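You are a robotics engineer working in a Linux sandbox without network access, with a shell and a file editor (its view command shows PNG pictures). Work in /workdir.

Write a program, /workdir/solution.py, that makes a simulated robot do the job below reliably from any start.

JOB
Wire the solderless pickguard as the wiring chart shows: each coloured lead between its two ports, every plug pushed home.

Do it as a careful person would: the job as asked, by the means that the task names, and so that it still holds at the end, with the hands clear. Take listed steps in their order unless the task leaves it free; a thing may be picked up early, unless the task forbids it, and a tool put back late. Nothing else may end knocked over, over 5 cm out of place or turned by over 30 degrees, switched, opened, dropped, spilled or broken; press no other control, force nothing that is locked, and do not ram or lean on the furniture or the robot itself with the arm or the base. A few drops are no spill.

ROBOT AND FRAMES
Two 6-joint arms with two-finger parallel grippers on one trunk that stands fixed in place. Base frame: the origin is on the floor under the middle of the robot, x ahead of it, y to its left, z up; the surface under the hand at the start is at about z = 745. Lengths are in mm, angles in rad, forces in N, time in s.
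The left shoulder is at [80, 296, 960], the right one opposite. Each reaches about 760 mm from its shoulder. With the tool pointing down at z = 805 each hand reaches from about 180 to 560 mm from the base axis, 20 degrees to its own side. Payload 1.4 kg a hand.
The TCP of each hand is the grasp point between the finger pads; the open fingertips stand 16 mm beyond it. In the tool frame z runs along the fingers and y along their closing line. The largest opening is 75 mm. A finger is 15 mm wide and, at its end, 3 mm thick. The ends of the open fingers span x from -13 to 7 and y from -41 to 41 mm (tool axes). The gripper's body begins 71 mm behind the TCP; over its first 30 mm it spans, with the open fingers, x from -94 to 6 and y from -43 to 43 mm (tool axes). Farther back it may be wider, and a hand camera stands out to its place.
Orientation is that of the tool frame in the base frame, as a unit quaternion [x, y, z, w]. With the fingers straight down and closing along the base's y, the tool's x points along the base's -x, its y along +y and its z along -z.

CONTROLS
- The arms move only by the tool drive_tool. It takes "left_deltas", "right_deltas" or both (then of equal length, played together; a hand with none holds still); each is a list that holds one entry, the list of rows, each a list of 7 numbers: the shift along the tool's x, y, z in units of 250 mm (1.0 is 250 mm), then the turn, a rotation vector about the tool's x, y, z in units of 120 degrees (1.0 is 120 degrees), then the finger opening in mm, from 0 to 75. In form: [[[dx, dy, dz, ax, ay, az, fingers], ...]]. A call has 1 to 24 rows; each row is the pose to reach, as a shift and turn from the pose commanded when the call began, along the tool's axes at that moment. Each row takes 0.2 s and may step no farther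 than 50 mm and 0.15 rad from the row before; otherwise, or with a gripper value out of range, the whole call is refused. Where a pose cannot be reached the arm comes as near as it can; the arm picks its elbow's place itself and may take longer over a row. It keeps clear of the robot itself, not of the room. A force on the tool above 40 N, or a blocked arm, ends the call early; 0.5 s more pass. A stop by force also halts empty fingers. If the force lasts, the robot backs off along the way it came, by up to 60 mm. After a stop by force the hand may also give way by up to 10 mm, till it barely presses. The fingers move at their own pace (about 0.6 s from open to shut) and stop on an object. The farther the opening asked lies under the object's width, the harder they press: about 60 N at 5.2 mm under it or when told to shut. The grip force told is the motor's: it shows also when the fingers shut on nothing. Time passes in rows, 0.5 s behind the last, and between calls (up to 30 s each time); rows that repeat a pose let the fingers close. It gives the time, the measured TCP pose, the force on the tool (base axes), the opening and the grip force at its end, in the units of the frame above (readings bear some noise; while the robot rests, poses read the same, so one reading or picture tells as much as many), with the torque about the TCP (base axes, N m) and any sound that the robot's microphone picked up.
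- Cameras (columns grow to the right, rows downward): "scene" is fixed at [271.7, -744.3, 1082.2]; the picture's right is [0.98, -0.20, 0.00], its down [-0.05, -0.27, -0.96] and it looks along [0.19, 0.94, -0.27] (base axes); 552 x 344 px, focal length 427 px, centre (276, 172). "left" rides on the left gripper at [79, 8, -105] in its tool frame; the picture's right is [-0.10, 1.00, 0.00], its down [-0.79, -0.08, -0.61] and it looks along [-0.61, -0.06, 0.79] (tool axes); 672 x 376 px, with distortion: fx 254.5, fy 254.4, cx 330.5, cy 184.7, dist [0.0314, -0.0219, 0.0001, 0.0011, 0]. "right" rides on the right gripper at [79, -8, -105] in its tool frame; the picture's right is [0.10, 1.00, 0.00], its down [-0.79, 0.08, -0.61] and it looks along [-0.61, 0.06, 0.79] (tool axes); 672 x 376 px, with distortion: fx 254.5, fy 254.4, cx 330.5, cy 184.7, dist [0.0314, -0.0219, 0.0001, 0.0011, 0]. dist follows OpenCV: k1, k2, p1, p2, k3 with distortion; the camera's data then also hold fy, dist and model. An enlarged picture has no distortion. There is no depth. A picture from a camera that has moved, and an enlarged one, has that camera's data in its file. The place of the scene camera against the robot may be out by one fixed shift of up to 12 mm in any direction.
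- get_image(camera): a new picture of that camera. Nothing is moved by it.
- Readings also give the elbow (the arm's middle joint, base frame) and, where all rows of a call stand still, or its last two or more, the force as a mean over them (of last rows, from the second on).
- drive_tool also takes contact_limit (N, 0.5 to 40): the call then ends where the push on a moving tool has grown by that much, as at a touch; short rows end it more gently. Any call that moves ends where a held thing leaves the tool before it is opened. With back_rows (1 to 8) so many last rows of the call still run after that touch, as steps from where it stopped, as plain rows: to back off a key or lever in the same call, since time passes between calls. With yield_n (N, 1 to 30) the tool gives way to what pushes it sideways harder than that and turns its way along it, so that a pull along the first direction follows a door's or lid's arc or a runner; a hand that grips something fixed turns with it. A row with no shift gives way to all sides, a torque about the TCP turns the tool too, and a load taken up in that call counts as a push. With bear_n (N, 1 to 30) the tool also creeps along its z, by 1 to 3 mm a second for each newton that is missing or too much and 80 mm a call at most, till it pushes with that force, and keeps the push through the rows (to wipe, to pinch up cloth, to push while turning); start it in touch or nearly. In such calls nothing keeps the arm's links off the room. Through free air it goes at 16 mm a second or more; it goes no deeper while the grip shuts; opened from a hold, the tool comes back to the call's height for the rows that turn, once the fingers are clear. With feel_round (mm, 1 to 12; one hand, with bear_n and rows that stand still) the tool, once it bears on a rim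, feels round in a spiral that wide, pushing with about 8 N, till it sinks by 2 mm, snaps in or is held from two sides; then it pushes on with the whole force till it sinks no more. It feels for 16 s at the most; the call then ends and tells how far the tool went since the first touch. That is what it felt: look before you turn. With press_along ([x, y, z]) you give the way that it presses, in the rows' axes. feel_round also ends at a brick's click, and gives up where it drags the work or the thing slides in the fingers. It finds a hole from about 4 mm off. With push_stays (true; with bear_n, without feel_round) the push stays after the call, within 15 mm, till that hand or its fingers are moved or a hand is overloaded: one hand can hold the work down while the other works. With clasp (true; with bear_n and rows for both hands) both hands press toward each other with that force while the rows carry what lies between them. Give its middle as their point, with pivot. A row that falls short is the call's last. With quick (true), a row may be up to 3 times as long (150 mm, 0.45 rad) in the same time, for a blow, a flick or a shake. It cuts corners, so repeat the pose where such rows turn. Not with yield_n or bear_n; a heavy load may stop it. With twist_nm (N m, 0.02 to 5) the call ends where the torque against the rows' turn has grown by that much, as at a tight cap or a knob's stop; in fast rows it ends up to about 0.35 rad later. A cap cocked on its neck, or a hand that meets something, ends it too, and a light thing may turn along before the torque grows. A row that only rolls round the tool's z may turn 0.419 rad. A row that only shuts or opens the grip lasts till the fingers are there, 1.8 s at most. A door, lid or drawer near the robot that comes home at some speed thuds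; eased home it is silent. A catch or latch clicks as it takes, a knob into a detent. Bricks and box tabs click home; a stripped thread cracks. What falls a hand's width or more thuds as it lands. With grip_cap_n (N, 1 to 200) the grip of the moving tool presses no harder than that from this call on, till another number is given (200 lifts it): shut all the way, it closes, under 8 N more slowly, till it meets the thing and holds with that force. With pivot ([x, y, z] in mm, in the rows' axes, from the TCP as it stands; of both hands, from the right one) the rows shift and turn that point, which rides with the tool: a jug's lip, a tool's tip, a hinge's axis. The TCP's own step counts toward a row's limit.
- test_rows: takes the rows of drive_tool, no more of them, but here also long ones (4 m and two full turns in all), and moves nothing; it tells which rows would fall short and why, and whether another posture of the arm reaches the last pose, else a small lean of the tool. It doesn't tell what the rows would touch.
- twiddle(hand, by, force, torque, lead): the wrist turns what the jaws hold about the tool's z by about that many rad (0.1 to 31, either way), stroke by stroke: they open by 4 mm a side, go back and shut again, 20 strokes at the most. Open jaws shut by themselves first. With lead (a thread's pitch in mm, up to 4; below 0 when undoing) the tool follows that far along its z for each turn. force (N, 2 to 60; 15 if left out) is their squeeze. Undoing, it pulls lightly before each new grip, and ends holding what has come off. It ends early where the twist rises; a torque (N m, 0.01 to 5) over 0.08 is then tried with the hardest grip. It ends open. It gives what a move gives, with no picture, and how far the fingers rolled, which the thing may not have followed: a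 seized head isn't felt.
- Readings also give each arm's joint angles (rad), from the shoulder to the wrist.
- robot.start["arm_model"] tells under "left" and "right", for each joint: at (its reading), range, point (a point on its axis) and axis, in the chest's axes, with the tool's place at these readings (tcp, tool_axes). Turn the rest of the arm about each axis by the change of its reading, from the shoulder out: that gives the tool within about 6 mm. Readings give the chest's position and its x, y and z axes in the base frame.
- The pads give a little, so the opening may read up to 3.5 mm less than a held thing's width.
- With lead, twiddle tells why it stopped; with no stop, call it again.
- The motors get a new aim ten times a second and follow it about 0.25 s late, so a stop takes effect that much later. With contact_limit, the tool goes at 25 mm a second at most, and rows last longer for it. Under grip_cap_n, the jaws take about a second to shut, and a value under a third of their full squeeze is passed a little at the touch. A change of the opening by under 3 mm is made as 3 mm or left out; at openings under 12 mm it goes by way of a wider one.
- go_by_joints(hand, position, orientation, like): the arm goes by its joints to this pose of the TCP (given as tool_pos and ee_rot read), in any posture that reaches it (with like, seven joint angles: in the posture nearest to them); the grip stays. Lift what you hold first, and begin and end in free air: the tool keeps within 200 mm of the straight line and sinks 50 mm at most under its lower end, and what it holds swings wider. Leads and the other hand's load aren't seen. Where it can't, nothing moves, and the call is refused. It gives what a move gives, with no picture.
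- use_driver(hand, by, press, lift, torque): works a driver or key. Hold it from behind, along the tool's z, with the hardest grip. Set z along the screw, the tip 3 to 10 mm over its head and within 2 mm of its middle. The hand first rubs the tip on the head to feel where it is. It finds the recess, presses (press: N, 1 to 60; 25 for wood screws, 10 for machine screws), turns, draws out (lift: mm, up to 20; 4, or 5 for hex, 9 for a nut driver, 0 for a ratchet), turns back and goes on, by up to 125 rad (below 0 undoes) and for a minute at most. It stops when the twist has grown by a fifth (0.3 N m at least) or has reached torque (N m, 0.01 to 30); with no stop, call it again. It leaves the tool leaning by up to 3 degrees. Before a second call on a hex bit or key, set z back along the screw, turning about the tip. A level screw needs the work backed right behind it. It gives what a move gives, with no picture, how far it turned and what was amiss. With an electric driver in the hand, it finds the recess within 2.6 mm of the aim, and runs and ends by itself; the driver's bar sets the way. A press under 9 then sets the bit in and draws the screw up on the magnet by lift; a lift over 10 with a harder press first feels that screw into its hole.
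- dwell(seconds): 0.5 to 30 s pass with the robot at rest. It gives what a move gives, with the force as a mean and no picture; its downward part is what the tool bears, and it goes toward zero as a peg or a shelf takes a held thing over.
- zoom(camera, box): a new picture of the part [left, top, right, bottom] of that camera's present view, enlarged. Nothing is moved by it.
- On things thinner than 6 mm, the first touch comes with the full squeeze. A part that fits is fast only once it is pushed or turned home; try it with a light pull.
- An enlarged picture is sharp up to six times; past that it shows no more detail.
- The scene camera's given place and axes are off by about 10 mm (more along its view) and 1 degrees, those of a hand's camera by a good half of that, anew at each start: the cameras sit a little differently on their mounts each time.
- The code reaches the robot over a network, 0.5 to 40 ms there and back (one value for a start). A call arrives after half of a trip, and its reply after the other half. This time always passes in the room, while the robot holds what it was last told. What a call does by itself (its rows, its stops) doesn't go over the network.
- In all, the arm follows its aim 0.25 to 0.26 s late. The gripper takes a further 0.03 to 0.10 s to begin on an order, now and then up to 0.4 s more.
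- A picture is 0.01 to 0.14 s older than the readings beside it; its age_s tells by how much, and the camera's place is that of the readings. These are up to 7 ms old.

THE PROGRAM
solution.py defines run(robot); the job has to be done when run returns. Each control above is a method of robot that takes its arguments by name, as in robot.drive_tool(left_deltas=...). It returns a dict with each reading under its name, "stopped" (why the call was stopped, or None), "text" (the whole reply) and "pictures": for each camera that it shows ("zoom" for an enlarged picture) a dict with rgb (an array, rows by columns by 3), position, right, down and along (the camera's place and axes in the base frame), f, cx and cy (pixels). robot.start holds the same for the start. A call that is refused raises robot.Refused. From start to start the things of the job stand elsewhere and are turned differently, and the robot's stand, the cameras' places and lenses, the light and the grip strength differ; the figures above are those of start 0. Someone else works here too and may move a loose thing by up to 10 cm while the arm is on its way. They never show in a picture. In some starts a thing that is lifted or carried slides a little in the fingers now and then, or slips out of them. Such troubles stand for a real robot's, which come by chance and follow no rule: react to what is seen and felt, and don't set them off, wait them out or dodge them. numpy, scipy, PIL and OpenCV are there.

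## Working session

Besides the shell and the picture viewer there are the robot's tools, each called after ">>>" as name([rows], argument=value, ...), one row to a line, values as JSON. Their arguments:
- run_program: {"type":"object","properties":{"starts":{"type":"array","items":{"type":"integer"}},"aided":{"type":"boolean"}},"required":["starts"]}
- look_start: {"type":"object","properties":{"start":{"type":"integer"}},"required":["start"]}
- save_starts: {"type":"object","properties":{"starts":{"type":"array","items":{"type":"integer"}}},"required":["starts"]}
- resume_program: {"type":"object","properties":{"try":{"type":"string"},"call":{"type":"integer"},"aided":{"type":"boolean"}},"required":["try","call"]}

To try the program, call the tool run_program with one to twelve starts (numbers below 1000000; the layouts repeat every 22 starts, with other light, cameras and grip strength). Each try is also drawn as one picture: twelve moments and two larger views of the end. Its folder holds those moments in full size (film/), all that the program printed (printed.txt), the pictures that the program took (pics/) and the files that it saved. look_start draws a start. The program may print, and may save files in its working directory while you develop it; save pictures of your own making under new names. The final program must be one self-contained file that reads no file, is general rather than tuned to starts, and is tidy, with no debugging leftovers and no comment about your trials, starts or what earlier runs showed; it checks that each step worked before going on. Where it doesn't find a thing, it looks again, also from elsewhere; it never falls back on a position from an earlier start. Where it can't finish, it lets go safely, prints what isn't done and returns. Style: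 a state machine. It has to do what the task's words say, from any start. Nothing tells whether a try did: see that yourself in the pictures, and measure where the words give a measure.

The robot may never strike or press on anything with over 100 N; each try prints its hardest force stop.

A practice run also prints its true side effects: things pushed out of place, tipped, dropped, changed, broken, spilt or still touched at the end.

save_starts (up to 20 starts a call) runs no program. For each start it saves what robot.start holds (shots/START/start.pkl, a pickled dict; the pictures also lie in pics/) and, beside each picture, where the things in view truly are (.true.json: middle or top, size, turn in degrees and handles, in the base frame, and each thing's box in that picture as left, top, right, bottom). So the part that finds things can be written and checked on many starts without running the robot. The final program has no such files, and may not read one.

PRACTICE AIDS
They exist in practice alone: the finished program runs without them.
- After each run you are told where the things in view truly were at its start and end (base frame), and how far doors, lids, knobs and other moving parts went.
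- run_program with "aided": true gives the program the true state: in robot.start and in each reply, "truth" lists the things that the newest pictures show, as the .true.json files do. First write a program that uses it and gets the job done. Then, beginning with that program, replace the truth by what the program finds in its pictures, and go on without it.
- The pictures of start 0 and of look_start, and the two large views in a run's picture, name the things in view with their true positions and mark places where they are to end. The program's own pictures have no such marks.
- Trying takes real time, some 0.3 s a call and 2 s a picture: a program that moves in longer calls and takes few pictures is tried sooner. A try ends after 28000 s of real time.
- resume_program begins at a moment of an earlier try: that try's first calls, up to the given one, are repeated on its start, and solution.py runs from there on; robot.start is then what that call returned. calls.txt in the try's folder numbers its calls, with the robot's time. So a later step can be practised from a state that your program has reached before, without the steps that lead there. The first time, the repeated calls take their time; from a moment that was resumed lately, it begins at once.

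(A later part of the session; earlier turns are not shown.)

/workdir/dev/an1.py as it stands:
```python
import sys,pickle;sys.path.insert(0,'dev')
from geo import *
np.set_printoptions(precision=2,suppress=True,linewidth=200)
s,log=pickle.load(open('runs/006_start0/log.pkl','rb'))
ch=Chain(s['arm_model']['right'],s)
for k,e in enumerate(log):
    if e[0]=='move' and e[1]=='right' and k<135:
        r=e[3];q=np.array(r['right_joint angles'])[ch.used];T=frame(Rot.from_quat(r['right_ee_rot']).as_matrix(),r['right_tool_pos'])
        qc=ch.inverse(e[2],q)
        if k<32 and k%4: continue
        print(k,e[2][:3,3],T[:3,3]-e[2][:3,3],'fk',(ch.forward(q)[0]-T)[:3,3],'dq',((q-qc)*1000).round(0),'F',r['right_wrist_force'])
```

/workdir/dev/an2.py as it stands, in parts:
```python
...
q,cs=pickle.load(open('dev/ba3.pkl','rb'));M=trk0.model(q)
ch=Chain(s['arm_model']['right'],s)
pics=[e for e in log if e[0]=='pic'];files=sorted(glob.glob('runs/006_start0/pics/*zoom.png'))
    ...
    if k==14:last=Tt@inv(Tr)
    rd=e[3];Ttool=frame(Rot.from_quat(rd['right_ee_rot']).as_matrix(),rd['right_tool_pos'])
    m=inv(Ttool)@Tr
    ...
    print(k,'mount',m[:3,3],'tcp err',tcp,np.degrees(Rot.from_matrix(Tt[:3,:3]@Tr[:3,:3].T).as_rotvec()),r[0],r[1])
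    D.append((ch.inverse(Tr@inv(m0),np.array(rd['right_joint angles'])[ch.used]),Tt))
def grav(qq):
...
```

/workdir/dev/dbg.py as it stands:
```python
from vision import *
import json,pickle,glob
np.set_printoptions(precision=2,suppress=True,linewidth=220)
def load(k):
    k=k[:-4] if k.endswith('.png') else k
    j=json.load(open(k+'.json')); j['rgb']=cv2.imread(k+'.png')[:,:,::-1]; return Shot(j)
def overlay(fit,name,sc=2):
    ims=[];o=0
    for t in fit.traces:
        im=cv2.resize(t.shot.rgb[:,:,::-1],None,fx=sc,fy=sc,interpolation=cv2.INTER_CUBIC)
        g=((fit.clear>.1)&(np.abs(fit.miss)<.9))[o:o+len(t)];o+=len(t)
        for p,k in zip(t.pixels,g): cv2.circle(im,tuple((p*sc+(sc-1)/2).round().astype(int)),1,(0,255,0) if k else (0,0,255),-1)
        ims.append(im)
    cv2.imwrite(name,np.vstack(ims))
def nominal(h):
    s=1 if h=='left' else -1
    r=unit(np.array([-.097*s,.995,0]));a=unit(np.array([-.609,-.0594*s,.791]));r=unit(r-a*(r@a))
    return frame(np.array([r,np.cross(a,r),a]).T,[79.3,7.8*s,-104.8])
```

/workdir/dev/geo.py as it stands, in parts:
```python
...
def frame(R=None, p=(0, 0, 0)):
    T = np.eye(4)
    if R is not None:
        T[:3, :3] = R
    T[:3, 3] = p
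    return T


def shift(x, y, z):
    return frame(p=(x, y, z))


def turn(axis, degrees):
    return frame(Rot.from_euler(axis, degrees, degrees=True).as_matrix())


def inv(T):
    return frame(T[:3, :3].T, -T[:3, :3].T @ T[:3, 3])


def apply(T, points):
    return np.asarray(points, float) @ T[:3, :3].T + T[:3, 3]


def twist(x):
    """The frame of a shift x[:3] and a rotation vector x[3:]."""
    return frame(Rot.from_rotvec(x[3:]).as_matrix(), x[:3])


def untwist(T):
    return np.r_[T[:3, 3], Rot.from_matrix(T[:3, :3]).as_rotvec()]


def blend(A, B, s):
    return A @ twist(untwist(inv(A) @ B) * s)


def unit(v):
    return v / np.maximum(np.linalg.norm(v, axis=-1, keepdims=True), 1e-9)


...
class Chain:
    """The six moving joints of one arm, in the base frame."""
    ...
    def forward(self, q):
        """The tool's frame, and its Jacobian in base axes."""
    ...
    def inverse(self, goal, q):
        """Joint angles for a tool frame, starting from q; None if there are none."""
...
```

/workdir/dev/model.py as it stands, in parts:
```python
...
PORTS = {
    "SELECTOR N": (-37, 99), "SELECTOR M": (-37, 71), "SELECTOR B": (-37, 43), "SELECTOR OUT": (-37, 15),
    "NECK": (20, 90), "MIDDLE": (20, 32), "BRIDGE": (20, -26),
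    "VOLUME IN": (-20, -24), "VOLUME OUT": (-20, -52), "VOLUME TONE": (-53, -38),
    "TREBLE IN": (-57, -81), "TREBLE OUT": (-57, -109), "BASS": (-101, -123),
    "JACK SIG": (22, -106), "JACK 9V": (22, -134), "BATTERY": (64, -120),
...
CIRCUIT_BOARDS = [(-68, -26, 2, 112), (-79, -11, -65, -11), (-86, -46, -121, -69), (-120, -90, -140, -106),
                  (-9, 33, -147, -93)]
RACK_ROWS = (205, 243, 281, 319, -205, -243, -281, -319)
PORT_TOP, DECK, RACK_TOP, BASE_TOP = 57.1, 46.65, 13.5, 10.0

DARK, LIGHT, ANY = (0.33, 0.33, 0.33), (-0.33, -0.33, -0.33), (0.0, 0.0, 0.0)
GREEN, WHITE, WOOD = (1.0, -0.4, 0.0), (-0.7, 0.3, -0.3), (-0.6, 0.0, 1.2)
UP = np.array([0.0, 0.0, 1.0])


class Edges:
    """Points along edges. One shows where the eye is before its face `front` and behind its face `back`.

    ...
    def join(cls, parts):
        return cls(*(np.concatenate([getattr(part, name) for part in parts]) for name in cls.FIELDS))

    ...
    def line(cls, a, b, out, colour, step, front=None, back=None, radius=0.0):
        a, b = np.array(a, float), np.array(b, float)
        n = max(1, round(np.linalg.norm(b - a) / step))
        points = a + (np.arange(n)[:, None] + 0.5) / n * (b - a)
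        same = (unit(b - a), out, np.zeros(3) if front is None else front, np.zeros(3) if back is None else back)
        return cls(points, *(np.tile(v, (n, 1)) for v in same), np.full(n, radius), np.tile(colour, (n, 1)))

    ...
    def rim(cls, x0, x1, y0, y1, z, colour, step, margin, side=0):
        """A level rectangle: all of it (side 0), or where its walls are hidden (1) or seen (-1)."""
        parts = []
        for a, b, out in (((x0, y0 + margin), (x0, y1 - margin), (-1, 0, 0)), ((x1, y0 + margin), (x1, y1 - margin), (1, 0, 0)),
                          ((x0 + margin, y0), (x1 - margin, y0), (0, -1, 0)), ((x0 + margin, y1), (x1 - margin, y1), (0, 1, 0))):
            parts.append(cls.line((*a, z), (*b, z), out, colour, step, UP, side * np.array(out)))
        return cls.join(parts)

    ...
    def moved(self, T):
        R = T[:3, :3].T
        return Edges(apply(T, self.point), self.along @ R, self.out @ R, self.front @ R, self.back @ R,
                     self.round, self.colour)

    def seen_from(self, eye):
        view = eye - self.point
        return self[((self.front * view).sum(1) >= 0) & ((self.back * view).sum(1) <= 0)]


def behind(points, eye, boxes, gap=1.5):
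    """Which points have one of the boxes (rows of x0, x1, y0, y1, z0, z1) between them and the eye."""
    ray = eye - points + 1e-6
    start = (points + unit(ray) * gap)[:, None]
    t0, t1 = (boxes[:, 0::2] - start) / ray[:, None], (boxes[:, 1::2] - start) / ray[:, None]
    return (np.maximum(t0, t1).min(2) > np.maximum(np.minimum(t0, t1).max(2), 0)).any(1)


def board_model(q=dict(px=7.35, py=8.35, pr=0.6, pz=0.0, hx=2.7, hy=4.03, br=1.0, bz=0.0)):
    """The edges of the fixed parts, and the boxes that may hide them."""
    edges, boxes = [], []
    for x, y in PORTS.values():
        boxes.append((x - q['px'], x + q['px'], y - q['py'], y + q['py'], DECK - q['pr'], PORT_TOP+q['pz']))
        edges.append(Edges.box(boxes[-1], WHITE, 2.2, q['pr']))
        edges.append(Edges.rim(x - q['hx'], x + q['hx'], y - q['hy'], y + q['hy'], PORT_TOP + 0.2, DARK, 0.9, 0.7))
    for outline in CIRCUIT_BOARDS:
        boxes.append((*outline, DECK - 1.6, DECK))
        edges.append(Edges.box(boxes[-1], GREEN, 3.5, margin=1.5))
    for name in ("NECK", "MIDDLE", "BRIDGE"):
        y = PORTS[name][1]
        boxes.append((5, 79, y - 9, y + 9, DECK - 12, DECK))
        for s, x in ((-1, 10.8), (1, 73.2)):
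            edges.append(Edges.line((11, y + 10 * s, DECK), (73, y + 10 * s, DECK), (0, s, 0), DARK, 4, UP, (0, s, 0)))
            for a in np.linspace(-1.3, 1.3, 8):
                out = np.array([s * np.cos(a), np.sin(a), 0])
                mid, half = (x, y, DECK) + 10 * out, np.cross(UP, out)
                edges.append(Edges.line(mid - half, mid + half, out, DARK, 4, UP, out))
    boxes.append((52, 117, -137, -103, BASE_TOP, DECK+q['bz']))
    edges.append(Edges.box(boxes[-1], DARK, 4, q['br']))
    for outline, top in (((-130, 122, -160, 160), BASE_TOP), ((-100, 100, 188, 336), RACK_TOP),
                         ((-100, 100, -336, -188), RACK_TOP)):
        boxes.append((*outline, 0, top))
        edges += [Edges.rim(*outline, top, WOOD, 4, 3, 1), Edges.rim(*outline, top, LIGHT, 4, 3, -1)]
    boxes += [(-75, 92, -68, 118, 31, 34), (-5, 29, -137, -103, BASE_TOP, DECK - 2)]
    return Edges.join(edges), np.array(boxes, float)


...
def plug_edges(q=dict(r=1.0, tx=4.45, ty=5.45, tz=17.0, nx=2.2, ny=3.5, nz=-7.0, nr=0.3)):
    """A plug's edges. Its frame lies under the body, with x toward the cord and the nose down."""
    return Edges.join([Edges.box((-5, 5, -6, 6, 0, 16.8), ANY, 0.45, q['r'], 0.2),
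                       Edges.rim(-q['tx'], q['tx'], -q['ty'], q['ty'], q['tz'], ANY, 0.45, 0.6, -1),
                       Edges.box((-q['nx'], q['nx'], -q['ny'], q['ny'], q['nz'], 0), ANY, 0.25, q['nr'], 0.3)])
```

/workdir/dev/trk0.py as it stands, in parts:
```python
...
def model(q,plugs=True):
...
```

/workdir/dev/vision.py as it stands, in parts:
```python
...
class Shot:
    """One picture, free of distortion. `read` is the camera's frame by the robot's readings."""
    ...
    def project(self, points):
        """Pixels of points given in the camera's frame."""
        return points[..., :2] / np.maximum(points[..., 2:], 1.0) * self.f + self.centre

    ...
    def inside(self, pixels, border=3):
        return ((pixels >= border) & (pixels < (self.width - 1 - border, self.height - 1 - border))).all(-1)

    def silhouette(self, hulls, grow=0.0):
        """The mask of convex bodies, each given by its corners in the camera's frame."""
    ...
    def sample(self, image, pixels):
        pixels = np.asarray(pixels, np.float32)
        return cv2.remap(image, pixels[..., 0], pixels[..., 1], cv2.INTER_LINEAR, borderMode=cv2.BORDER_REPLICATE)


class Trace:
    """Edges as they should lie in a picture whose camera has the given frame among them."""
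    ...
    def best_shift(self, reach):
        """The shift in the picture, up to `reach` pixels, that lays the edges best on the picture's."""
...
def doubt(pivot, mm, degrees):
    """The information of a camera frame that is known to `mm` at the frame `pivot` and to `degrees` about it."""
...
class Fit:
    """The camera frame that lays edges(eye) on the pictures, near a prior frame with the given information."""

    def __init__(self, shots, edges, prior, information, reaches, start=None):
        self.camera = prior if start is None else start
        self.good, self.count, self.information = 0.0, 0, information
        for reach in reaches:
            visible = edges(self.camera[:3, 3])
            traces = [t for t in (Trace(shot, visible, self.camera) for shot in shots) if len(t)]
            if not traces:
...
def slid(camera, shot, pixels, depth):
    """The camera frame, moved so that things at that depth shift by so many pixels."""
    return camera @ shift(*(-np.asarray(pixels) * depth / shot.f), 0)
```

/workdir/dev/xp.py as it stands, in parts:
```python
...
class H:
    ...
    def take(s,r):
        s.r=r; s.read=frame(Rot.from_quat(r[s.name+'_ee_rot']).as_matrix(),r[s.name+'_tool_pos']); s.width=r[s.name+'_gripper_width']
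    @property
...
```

View /workdir/tmp/m.png

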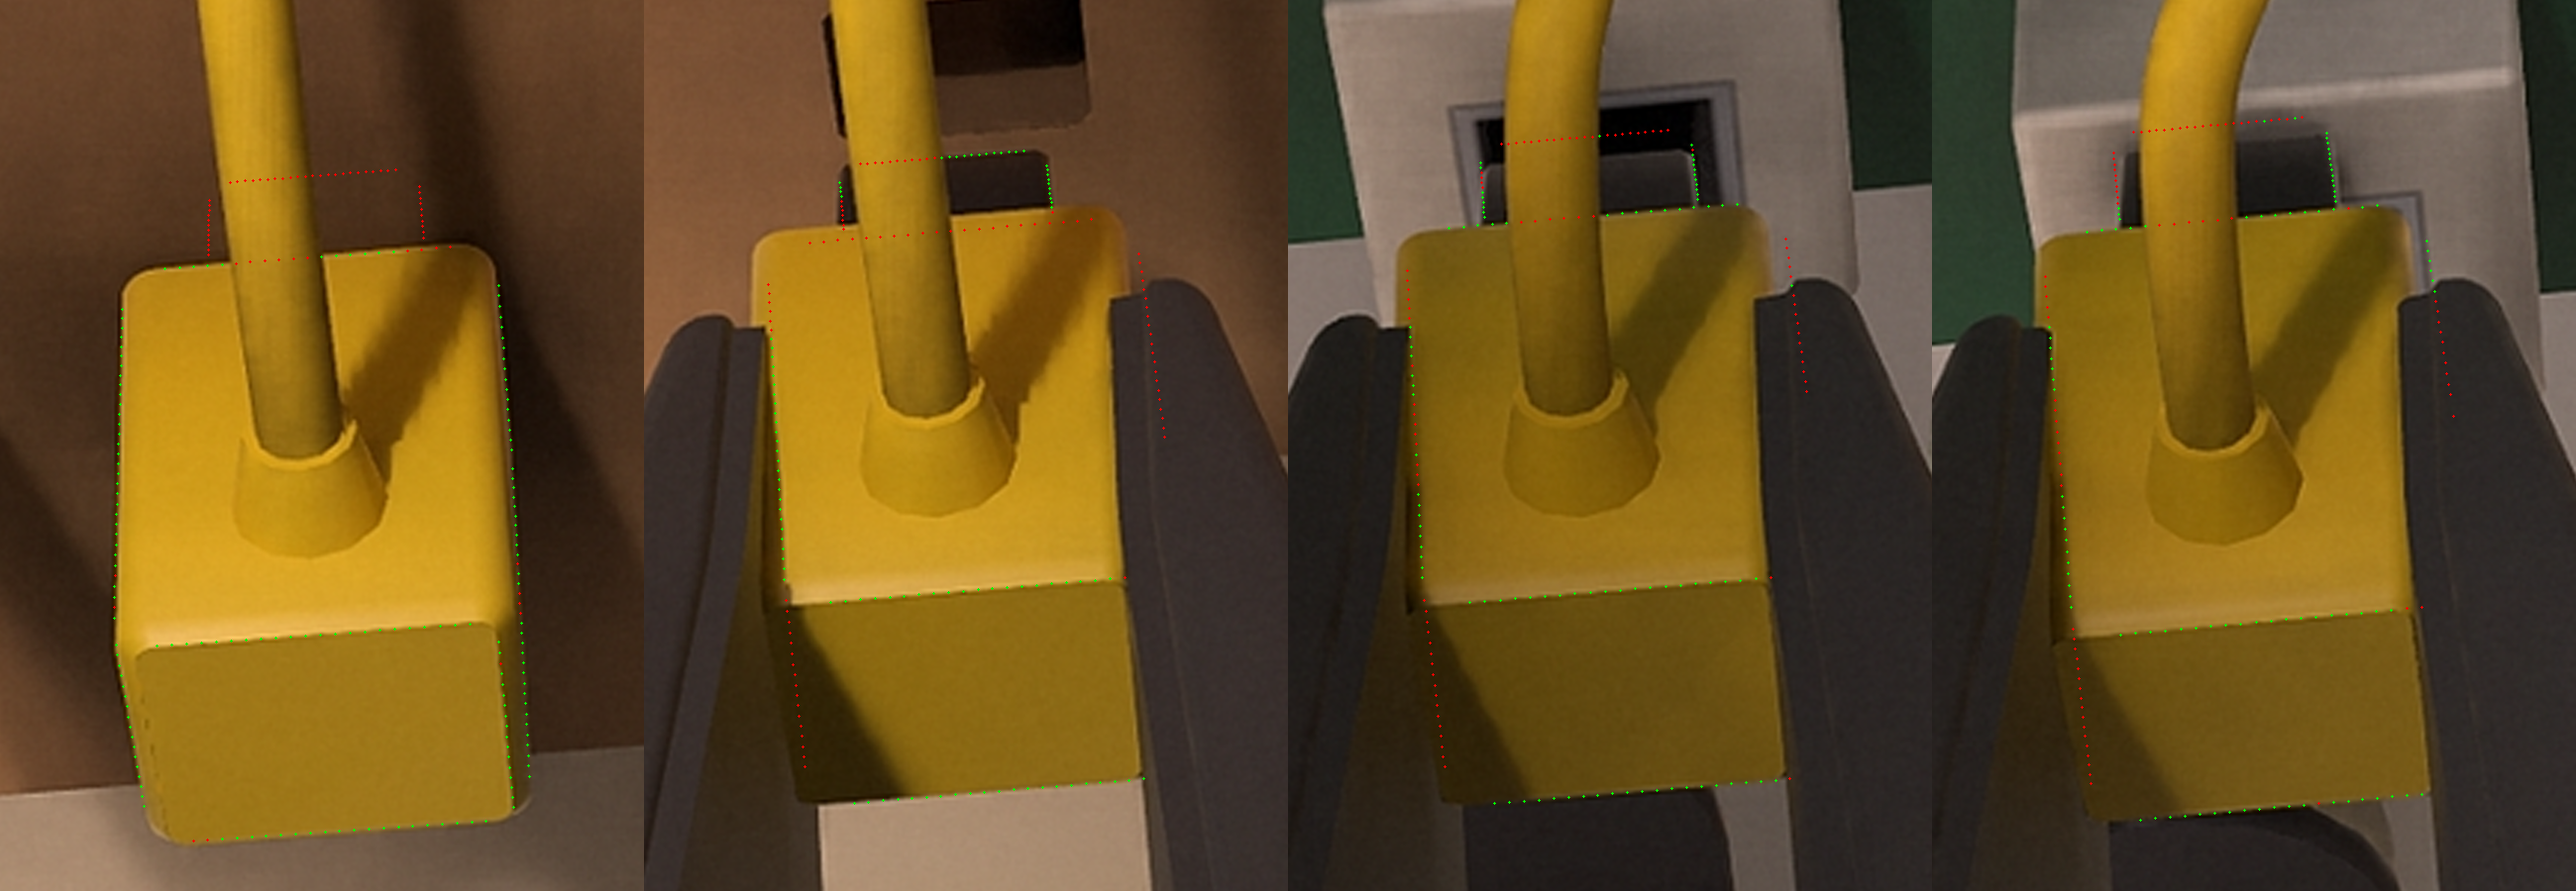

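```bash
cd /workdir; mkdir -p old; cp -r dev old/dev1; rm -f dev/an1.py dev/an2.py dev/ba*.p* dev/fing.py dev/trk0.py
python3 - <<'E'
import re
s=open('/workdir/dev/model.py').read()
i=s.index('def board_model'); 
head=s[:i]
head=head.replace('''RACK_ROWS = (205, 243, 281, 319, -205, -243, -281, -319)
PORT_TOP, DECK, RACK_TOP, BASE_TOP = 57.1, 46.65, 13.5, 10.0
''','''RACK_ROWS = (205, 243, 281, 319, -205, -243, -281, -319)
PORT_TOP, DECK, RACK_TOP, BASE_TOP = 57.1, 46.65, 14.0, 10.0
RACK_HOLES = {f"rack {x:+d} {y:+d}": (x, y) for y in RACK_ROWS for x in (-80, 80)}
HOLES = {**{name: np.array([*xy, PORT_TOP]) for name, xy in PORTS.items()},
         **{name: np.array([*xy, RACK_TOP]) for name, xy in RACK_HOLES.items()}}

# A plug's frame lies under its body, with x toward the cord and the nose down.
NOSE, BODY, CORD = 7.0, 17.0, 147.5
BOOT = np.array([7.5, 0.0, 12.0])
''')
tail='''def board_model():
    """The edges of the fixed parts, and the boxes that may hide them."""
    edges, boxes = [], []
    for x, y in PORTS.values():
        boxes.append((x - 7.35, x + 7.35, y - 8.35, y + 8.35, DECK - 0.6, PORT_TOP))
        edges.append(Edges.box(boxes[-1], WHITE, 2.2, 0.6))
        edges.append(Edges.rim(x - 2.7, x + 2.7, y - 4.03, y + 4.03, PORT_TOP + 0.2, DARK, 0.9, 0.7))
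    for x, y in RACK_HOLES.values():
        edges.append(Edges.rim(x - 3.25, x + 3.25, y - 4.75, y + 4.75, RACK_TOP, DARK, 1.2, 1.0))
    for outline in CIRCUIT_BOARDS:
        boxes.append((*outline, DECK - 1.6, DECK))
        edges.append(Edges.box(boxes[-1], GREEN, 3.5, margin=1.5))
    for name in ("NECK", "MIDDLE", "BRIDGE"):
        y = PORTS[name][1]
        boxes.append((5, 79, y - 9, y + 9, DECK - 12, DECK))
        for s, x in ((-1, 10.8), (1, 73.2)):
            edges.append(Edges.line((11, y + 10 * s, DECK), (73, y + 10 * s, DECK), (0, s, 0), DARK, 4, UP, (0, s, 0)))
            for a in np.linspace(-1.3, 1.3, 8):
                out = np.array([s * np.cos(a), np.sin(a), 0])
                mid, half = (x, y, DECK) + 10 * out, np.cross(UP, out)
                edges.append(Edges.line(mid - half, mid + half, out, DARK, 4, UP, out))
    boxes.append((52, 117, -137, -103, BASE_TOP, DECK))
    edges.append(Edges.box(boxes[-1], DARK, 4, 1.0))
    for outline, top in (((-130, 122, -160, 160), BASE_TOP), ((-100, 100, 188, 336), RACK_TOP),
                         ((-100, 100, -336, -188), RACK_TOP)):
        boxes.append((*outline, 0, top))
        edges += [Edges.rim(*outline, top, WOOD, 4, 3, 1), Edges.rim(*outline, top, LIGHT, 4, 3, -1)]
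    boxes += [(-75, 92, -68, 118, 31, 34), (-5, 29, -137, -103, BASE_TOP, DECK - 2)]
    return Edges.join(edges), np.array(boxes, float)


def finger_edges(opening):
    """The outline of the fingertips as the hand's camera sees it, in the tool's frame."""
    parts = []
    for s in (-1, 1):
        y = s * opening / 2
        parts += [Edges.line((5, y, 16), (-4, y, 16), (0, -s, 0), DARK, 0.8),
                  Edges.line((-7, y + s * 0.1, 14), (-25, y + s * 0.1, -5), (0, -s, 0), DARK, 2),
                  Edges.line((6, y + s * 3.45, 13), (6, y + s * 7.1, -8), (0, s, 0), DARK, 1.2),
                  Edges.line((6.5, y + s * 0.7, 15.5), (6.5, y + s * 2.3, 15.5), (1, 0, 1), DARK, 0.25)]
    return Edges.join(parts)


def hand_hulls(opening):
    """Corner points of the two fingers and of the gripper's body, in the tool's frame."""
    finger = np.array([(7, 0, 16), (7, 3.5, 16), (-6, 0, 16), (-6, 3.5, 16), (7, 0, -55), (7, 21, -55),
                       (-75, 0, -55), (-75, 21, -55)]) + (0, opening / 2, 0)
    body = [(x, y, z) for x in (-94, 7) for y in (-60, 60) for z in (-52, -100)]
    return [finger, finger * (1, -1, 1), np.array(body, float)]


PLUG_BODY = Edges.join([Edges.box((-5, 5, -6, 6, 0, BODY - 0.2), ANY, 0.45, 1.0, 0.2),
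                        Edges.rim(-4.45, 4.45, -5.45, 5.45, BODY, ANY, 0.45, 0.6, -1)])
PLUG_NOSE = Edges.box((-2, 2, -3.5, 3.5, -NOSE, 0), ANY, 0.25, 0.4, 0.3)


def standing_plug(eye):
    """The edges that show of a plug whose nose is in a hole."""
    return PLUG_BODY.seen_from(eye)


def free_plug(eye):
    nose = PLUG_NOSE.seen_from(eye)
    hidden = behind(nose.point, eye, np.array([(-4.8, 4.8, -5.8, 5.8, 0, BODY)]), 0.1)
    return Edges.join([standing_plug(eye), nose[~hidden]])


def held_plug(eye):
    """The edges that show of a plug between the pads."""
    edges = free_plug(eye)
    return edges[(np.abs(edges.point[:, 1]) < 4.3) | (edges.point[:, 2] < 2)]
'''
open('/workdir/dev/model.py','w').write(head+tail)
E
cat > dev/hand.py <<'E'
from vision import *

# ---------------------------------------------------------------------------
# One arm with its gripper and camera
# ---------------------------------------------------------------------------


class Trouble(Exception):
    """A step did not work."""


def pointing(place, lean=0.0, yaw=0.0):
    """The tool frame with the fingers down, leaning away from the robot by `lean` degrees."""
    return shift(*place) @ turn("z", yaw) @ turn("y", 180 - lean)


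class Hand:
    """Frames are in the board's frame, except `read` and `aim`, which are the robot's own figures."""

    def __init__(self, robot, name, bench):
        self.robot, self.name, self.bench = robot, name, bench
        self.side = 1 if name == "left" else -1
        self.chain = Chain(robot.start["arm_model"][name], robot.start)
        self.take(robot.start)
        self.aim, self.lag, self.opening = self.read.copy(), np.zeros(6), 75.0
        self.given_mount = self.mount = inv(self.read) @ Shot(robot.start["pictures"][name]).read
        self.fixes, self.latest = [], None

    def take(self, reply):
        get = lambda key: reply[f"{self.name}_{key}"]
        self.read = frame(Rot.from_quat(get("ee_rot")).as_matrix(), get("tool_pos"))
        self.width, self.force = get("gripper_width"), np.array(get("wrist_force"))
        self.joints = np.array(get("joint angles"))[self.chain.used]
        self.stopped, self.text = reply["stopped"], reply["text"]

    def heard(self, sound):
        return any(line.startswith("heard") and sound in line for line in self.text.split("\n"))

    # The readings are some millimetres and degrees out. Each fix by the camera tells by how much,
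    # and a smooth field through the fixes carries that over to other poses.

    @staticmethod
    def features(read):
        return np.r_[(read[:3, 3] - (400, 0, 850)) / 300, read[:3, :3].ravel() / 1.2]

    @staticmethod
    def kernel(a, b):
        return 30 + 3 * a[:, :3] @ b[:, :3].T + np.exp(-0.5 * ((a[:, None] - b) ** 2).sum(2))

    def field(self, read):
        return (self.kernel(self.features(read)[None], self.places) @ self.weights)[0]

    def error(self, read):
        if not self.fixes:
            return np.eye(4)
        at, extra = self.latest
        return twist(self.field(read) + extra * np.exp(-np.linalg.norm(read[:3, 3] - at) / 60))

    def learn(self, pose, keep=True):
        place, error = self.features(self.read), untwist(inv(self.bench.base @ self.read) @ pose)
        if keep or not self.fixes:
            self.fixes = [f for f in self.fixes if np.linalg.norm(f[0] - place) > 0.06] + [(place, error)]
            self.places, errors = (np.array(column) for column in zip(*self.fixes))
            self.weights = np.linalg.solve(self.kernel(self.places, self.places) + 0.02 * np.eye(len(errors)), errors)
        self.latest = self.read[:3, 3].copy(), error - self.field(self.read)

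    @property
    def pose(self):
        return self.bench.base @ self.read @ self.error(self.read)

    def reading_for(self, pose):
        plain = read = inv(self.bench.base) @ pose
        for _ in range(3):
            read = plain @ inv(self.error(read))
        return read

    def room(self, pose):
        """How far from their ends the joints would be at a pose, in rad; negative if out of reach."""
        return self.chain.room(self.chain.inverse(self.reading_for(pose), self.joints))

    # Moving

    def drive(self, aims, opening=None, **options):
        """Play a row for each aim."""
        if opening is not None:
            self.opening = float(opening)
        for first in range(0, len(aims), 24):
            part = aims[first:first + 24]
            steps = [untwist(inv(self.aim) @ aim) / ([250] * 3 + [2 * np.pi / 3] * 3) for aim in part]
            rows = [[*map(float, step), self.opening] for step in steps]
            self.take(self.robot.drive_tool(**{f"{self.name}_deltas": [rows]}, **options))
            self.aim = self.read.copy() if self.stopped else part[-1]
            self.bench.note('drive', self, rows=rows)  # DEV
            if self.stopped:
                return False
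        return True

    def rows_through(self, aims, pace):
        rows, last = [], self.aim
        for aim in aims:
            step = untwist(inv(last) @ aim)
            n = int(max(np.linalg.norm(step[:3]) / pace, np.linalg.norm(step[3:]) / 0.11)) + 1
            rows += [blend(last, aim, (k + 1) / n) for k in range(n)]
            last = aim
        return rows

    def go_read(self, reads, opening=None, pace=25.0):
        """Go through free air along poses given as readings."""
        done = self.drive(self.rows_through([read @ twist(self.lag) for read in reads], pace), opening)
        if not done:
            raise Trouble(f"the {self.name} hand was stopped: {self.stopped}")
        self.lag += 0.25 * (untwist(inv(self.read) @ self.aim) - self.lag)

    def go(self, poses, opening=None, pace=25.0):
        self.go_read([self.reading_for(pose) for pose in poses], opening, pace)

    def by(self, step, opening=None, pace=2.0):
        """Shift the aim along the board's axes."""
        way = self.read[:3, :3] @ self.pose[:3, :3].T @ step
        return self.drive(self.rows_through([shift(*way) @ self.aim], pace), opening)

    def grip(self, opening):
        self.drive([self.aim] * 3, opening)

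    def nudge(self, pose, shake=1.0):
        """Make a small correction, and shake the joints so that they settle amid their friction."""
        miss = untwist(inv(self.pose) @ pose)
        self.lag += 0.5 * (untwist(inv(self.read) @ self.aim) - self.lag)
        aim = self.read @ twist(miss) @ twist(self.lag)
        q = self.chain.inverse(aim, self.joints)
        rows = self.rows_through([aim], 5.0)
        if q is not None:
            swing = np.array([1, 1, -1, 2, 2, 2]) * 0.007 * shake
            rows += [self.chain.forward(q + swing * (1 - k / 8) * (-1) ** k)[0] for k in range(8)]
        if not self.drive(rows + [aim]):
            raise Trouble(f"the {self.name} hand was stopped: {self.stopped}")

    # Looking

    def shot(self, point=None, zoom=1.0):
        """A picture, enlarged about a point given in the tool's frame."""
        box = np.array([0, 0, 672, 376])
        if point is not None:
            seen, half = apply(inv(self.mount), point), np.array([336, 189]) / zoom
            middle = np.clip(seen[:2] / seen[2] * 254.5 + (330.5, 184.7), half, box[2:] - half)
            box = np.r_[middle - half, middle + half]
        picture = self.robot.zoom(camera=self.name, box=[int(v) for v in box])["pictures"]["zoom"]
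        shot = Shot(picture)
        shot.picture = picture  # DEV
        return shot

    def mask(self, shot, margin=1.2):
        """Mark where the gripper hides the view; the margin is in mm at the fingertips."""
        hulls = [apply(inv(self.mount), hull) for hull in hand_hulls(self.width)]
        shot.covered = shot.silhouette(hulls, margin * shot.f / 145)
        return shot

    def calibrate(self):
        """Find the camera's place on the gripper from the look of the fingertips."""
        shot, edges, fits = self.shot((0, 0, 8), 2.2), finger_edges(self.width), []
        for depth in range(-18, 19, 6):
            start = self.given_mount @ shift(0, 0, depth)
            start = slid(start, shot, Trace(shot, edges, start).best_shift(shot.f * 0.1), 140 - depth)
            fits.append(Fit([shot], lambda eye: edges, self.given_mount, doubt(np.eye(4), 10, 0.7), (6, 4, 3, 2, 2), start))
        best = max(fits, key=lambda fit: fit.good)
        self.bench.note('calibrate', self, fit=best)  # DEV
        if best.share > 0.6:
            self.mount = best.camera
        return best.share > 0.6

    def fix(self, close=None, keep=True):
        """Find the tool's pose from a picture of the board; with `close`, also from an enlarged one about that point."""
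        self.wide = self.mask(self.shot())
        prior = self.pose @ self.mount
        for reach, mm, degrees in ((8, 3, 1.5), (28, 12, 4)):
            trace = Trace(self.wide, self.bench.edges(prior[:3, 3]), prior)
            if len(trace) < 60:
                raise Trouble(f"the {self.name} camera does not face the board")
            information = doubt(inv(self.mount), mm, degrees)
            start = slid(prior, self.wide, trace.best_shift(reach), np.median(trace.edges.point[:, 2]))
            fit = Fit([self.wide], self.bench.edges, prior, information, (6, 5, 4, 3, 2, 2), start)
            if fit.share > 0.52:
                break
        else:
            self.bench.note('lost', self, fit=fit)  # DEV
            raise Trouble(f"the {self.name} camera does not recognise the board")
        if close is not None:
            self.close = self.mask(self.shot(close, 5.5))
            fit = Fit([self.wide, self.close], self.bench.edges, prior, information, (4, 3, 2, 2), fit.camera)
        self.bench.note('fix', self, fit=fit, prior=prior, close=close)  # DEV
        self.learn(fit.camera @ inv(self.mount), keep)
E
cat > dev/bench.py <<'E'
from hand import *

# ---------------------------------------------------------------------------
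# What is known of the bench
# ---------------------------------------------------------------------------


class Plug:
    """`facing` is 1 where the cord leaves along the board's x, and -1 where it leaves against it."""

    def __init__(self, colour, facing, hole=None):
        self.colour, self.facing, self.hole = colour, facing, hole

    def frame_in(self, hole, height=0.0):
        return shift(*(HOLES[hole] + height * UP)) @ turn("z", 90 - 90 * self.facing)


class Bench:
    def __init__(self):
        self.base = np.eye(4)
        self.plugs = []
        self.fixed_edges, self.fixed_boxes = board_model()
        self.plug_edges = Edges.box((-5, 5, -6, 6, 0, BODY), ANY, 2.0, 1.0)
        self.note = lambda *a, **k: None  # DEV

    def plug_in(self, hole):
        return next((plug for plug in self.plugs if plug.hole == hole), None)

    def partner(self, plug):
        return next(other for other in self.plugs if other.colour == plug.colour and other is not plug)

    def boxes(self):
        plugs = [np.repeat(HOLES[plug.hole], 2) + (-5, 5, -6, 6, 0, BODY) for plug in self.plugs if plug.hole]
        return np.vstack([self.fixed_boxes, *plugs])

    def edges(self, eye):
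        """The edges that show from a place."""
        plugs = [self.plug_edges.moved(shift(*HOLES[plug.hole])) for plug in self.plugs if plug.hole]
        edges = Edges.join([self.fixed_edges, *plugs]).seen_from(eye)
        surface = edges.point + unit(edges.out) * (edges.round[:, None] + 0.2)
        return edges[~behind(surface, eye, self.boxes())]

    def clear_height(self, places, reach=14.0):
        """The top of whatever stands within `reach` of each place."""
        boxes, xy = self.boxes(), np.asarray(places)[:, None, :2]
        gap = np.linalg.norm(np.maximum(0, np.maximum(boxes[:, [0, 2]] - xy, xy - boxes[:, [1, 3]])), axis=2)
        return np.where(gap < reach, boxes[:, 5], 0).max(1)


def board_candidates(shot):
    """Likely frames of the board in the base frame, from the pattern of its green circuit boards."""
    cell, level = 3.0, 745 + DECK
    x, y = np.mgrid[100:760:cell, -450:450:cell]
    seen = apply(inv(shot.read), np.stack([x, y, np.full_like(x, level)], -1))
    pixels = shot.project(seen)
    rgb = shot.sample(shot.smooth, pixels) / np.median(shot.smooth.max(2))
    visible = shot.inside(pixels) & (seen[..., 2] > 50) & (shot.sample(shot.covered, pixels) == 0)
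    green = np.clip(((rgb[..., 1] - rgb[..., 0]) / (rgb.sum(2) + 0.15) - 0.02) * 12, 0, 1)
    evidence = np.where(visible, green - 0.3, 0).astype(np.float32)
    found = []
    for yaw in range(-24, 25, 4):
        grid = np.mgrid[-60:61, -60:61].transpose(1, 2, 0) * cell @ turn("z", yaw)[:2, :2]
        u, v = grid[..., 0], grid[..., 1]
        pattern = np.any([(u > a) & (u < b) & (v > c) & (v < d) for a, b, c, d in CIRCUIT_BOARDS], 0).astype(np.float32)
        pattern -= 0.7 * cv2.GaussianBlur(pattern, (0, 0), 5)
        score = cv2.filter2D(evidence, -1, pattern, borderType=cv2.BORDER_CONSTANT)
        at = np.unravel_index(score.argmax(), score.shape)
        found.append((score[at], shift(x[at], y[at], level - DECK) @ turn("z", yaw)))
    return [board for _, board in sorted(found, key=lambda item: -item[0])[:3]]


def find_board(shot, bench):
    """The best fit of the board's edges to a picture taken from above."""
    fits = []
    for board in board_candidates(shot):
        for rise in (-14, 0, 14):
            camera = inv(board) @ shot.read
            middle = apply(inv(camera), (-45, -20, DECK))
            camera = camera @ shift(*(-unit(middle) * rise))
            trace = Trace(shot, bench.edges(camera[:3, 3]), camera)
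            if len(trace) > 300:
                start = slid(camera, shot, trace.best_shift(7), middle[2])
                fits.append(Fit([shot], bench.edges, camera, doubt(shift(*middle), 15, 5), (7, 6, 5, 4, 3, 3, 2, 2), start))
                if fits[-1].share > 0.66:
                    return fits[-1]
    return max(fits, key=lambda fit: fit.good, default=None)
E
cat > tmp/fb.py <<'E'
import sys,time; sys.path.insert(0,'/workdir/dev')
from bench import *
from dbg import overlay
import pickle
b=Bench()
for s in range(20):
    st=pickle.load(open(f'shots/{s}/start.pkl','rb'))
    for h in ('left','right'):
        sh=Shot(st['pictures'][h]); read=frame(Rot.from_quat(st[h+'_ee_rot']).as_matrix(),st[h+'_tool_pos']); m=inv(read)@sh.read
        sh.covered=sh.silhouette([apply(inv(m),x) for x in hand_hulls(75)],4)
        t=time.time(); f=find_board(sh,b)
        if f: B=sh.read@inv(f.camera); print(s,h,np.round(st[h+'_tool_pos']),'share %.2f'%f.share,f.count,B[:3,3].round(),np.degrees(untwist(B)[3:]).round(1),'%.1fs'%(time.time()-t))
        else: print(s,h,np.round(st[h+'_tool_pos']),None)
E
python3 tmp/fb.py
```

```text
0 left [310. 244. 978.] share 0.77 1769 [421.  30. 745.] [-1.9 -2.5 -1.7] 0.2s
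0 right [269. -48. 978.] share 0.80 1706 [412.  46. 742.] [0.1 1.9 0.1] 0.3s
1 left [301. 145. 978.] share 0.67 1534 [477. -12. 740.] [-2.   1.8  1.6] 0.2s
1 right [ 269. -448.  977.] share 0.36 1564 [454. -12. 724.] [ 1.1 -0.2  4. ] 1.1s
2 left [ 228.  494. 1028.] share 0.77 1630 [447.  60. 735.] [ 1.  -2.   1.4] 0.2s
2 right [265. -70. 978.] share 0.82 1760 [417.  43. 731.] [0.3 2.9 0.3] 0.3s
3 left [320. 233. 978.] share 0.70 1644 [480.  43. 745.] [-1.7 -1.6  1.3] 0.2s
3 right [ 283. -427.  976.] share 0.76 1390 [492.  39. 750.] [ 0.1 -2.7 -0.9] 0.2s
4 left [315. 113. 978.] share 0.75 1750 [ 441. -120.  729.] [ 0.2  2.5 -5.6] 0.3s
4 right [ 279. -183. 1017.] share 0.80 1605 [ 468. -120.  733.] [-0.1  1.2 -3.6] 0.2s
5 left [271.  42. 978.] share 0.68 1621 [ 425. -105.  745.] [ 0.7 -0.5  0.5] 0.2s
5 right [ 234. -497.  978.] share 0.79 1597 [393. -94. 729.] [-0.6  1.4  3.2] 0.3s
6 left [336. 210. 978.] share 0.64 1805 [428.  37. 762.] [-0.3 -4.3 -0.2] 1.2s
6 right [321. -96. 978.] share 0.80 1913 [421.  35. 729.] [-1.   1.8  0.4] 0.3s
7 left [232. 491. 980.] share 0.75 959 [444.  13. 756.] [-3.   5.1 -0.7] 0.4s
7 right [ 282. -426.  975.] share 0.79 1191 [442.  52. 755.] [ 0.9 -1.9  3. ] 0.2s
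8 left [ 273.  193. 1027.] share 0.73 1892 [397.  65. 724.] [1.7 4.5 1.3] 0.5s
8 right [ 318. -105.  978.] share 0.81 1877 [416.  49. 736.] [0.6 1.9 1.8] 0.2s
9 left [ 250.  474. 1003.] share 0.72 1491 [513.  31. 750.] [ 1.4 -3.9  3.6] 0.2s
9 right [ 311. -120.  979.] share 0.79 1760 [463.  -4. 730.] [ 0.3  1.7 -0.1] 0.3s
10 left [232. 491. 978.] share 0.66 1389 [514.  62. 745.] [-1.4  0.3  5.5] 0.2s
10 right [ 283. -427.  976.] share 0.82 1205 [480.  62. 764.] [ 3.7  0.8 -1. ] 0.2s
11 left [ 311.  123. 1005.] share 0.77 1641 [480.  -8. 742.] [-0.2 -1.3 -0.2] 0.2s
11 right [ 269. -448.  977.] share 0.75 1502 [477. -13. 739.] [-1.1 -2.8  0.6] 0.2s
12 left [233. 494. 978.] share 0.67 958 [435.  19. 749.] [-1.5  3.2 -3.6] 0.2s
12 right [ 284. -427.  977.] share 0.81 1450 [458.  34. 726.] [-2.1  0.2  1.1] 0.3s
13 left [319. 234. 978.] share 0.77 1876 [389.  47. 724.] [0.4 1.  1.6] 0.5s
13 right [266. -64. 978.] share 0.79 1939 [358.  55. 739.] [1.2 0.7 2.5] 0.3s
14 left [319.  99. 978.] share 0.74 1653 [449. -54. 758.] [-0.8  2.5 -1. ] 0.2s
14 right [ 298. -151. 1018.] share 0.79 1737 [467. -53. 727.] [-0.5  1.1  0.9] 0.3s
15 left [314. 113. 978.] share 0.65 1860 [366. -65. 746.] [-1.2 -0.6 -1.1] 1.3s
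15 right [ 301. -145.  978.] share 0.80 1975 [369. -55. 730.] [-0.9 -1.5  4.9] 0.3s
16 left [314. 237. 979.] share 0.69 1728 [333.  48. 728.] [ 0.7  5.3 -2.9] 0.3s
16 right [269. -48. 979.] share 0.72 1897 [371.  45. 739.] [-0.4 -0.3  0.8] 0.3s
17 left [338. 207. 978.] share 0.73 1724 [384. -23. 742.] [-2.6 -2.2  2. ] 0.2s
17 right [ 309. -130.  978.] share 0.75 1952 [360. -14. 737.] [-1.   1.7 -0.8] 0.2s
18 left [ 282.  178. 1013.] share 0.64 1967 [370.  42. 736.] [ 1.  -0.6 -2.6] 1.2s
18 right [271. -31. 978.] share 0.71 1895 [367.  32. 737.] [-1.3  2.7 -1. ] 0.3s
19 left [298. 261. 978.] share 0.75 1738 [425.  85. 749.] [-2.6  1.2  3.8] 0.2s
19 right [ 270.  -49. 1006.] share 0.82 1827 [405.  84. 741.] [ 0.1  2.5 -0.2] 0.2s
```

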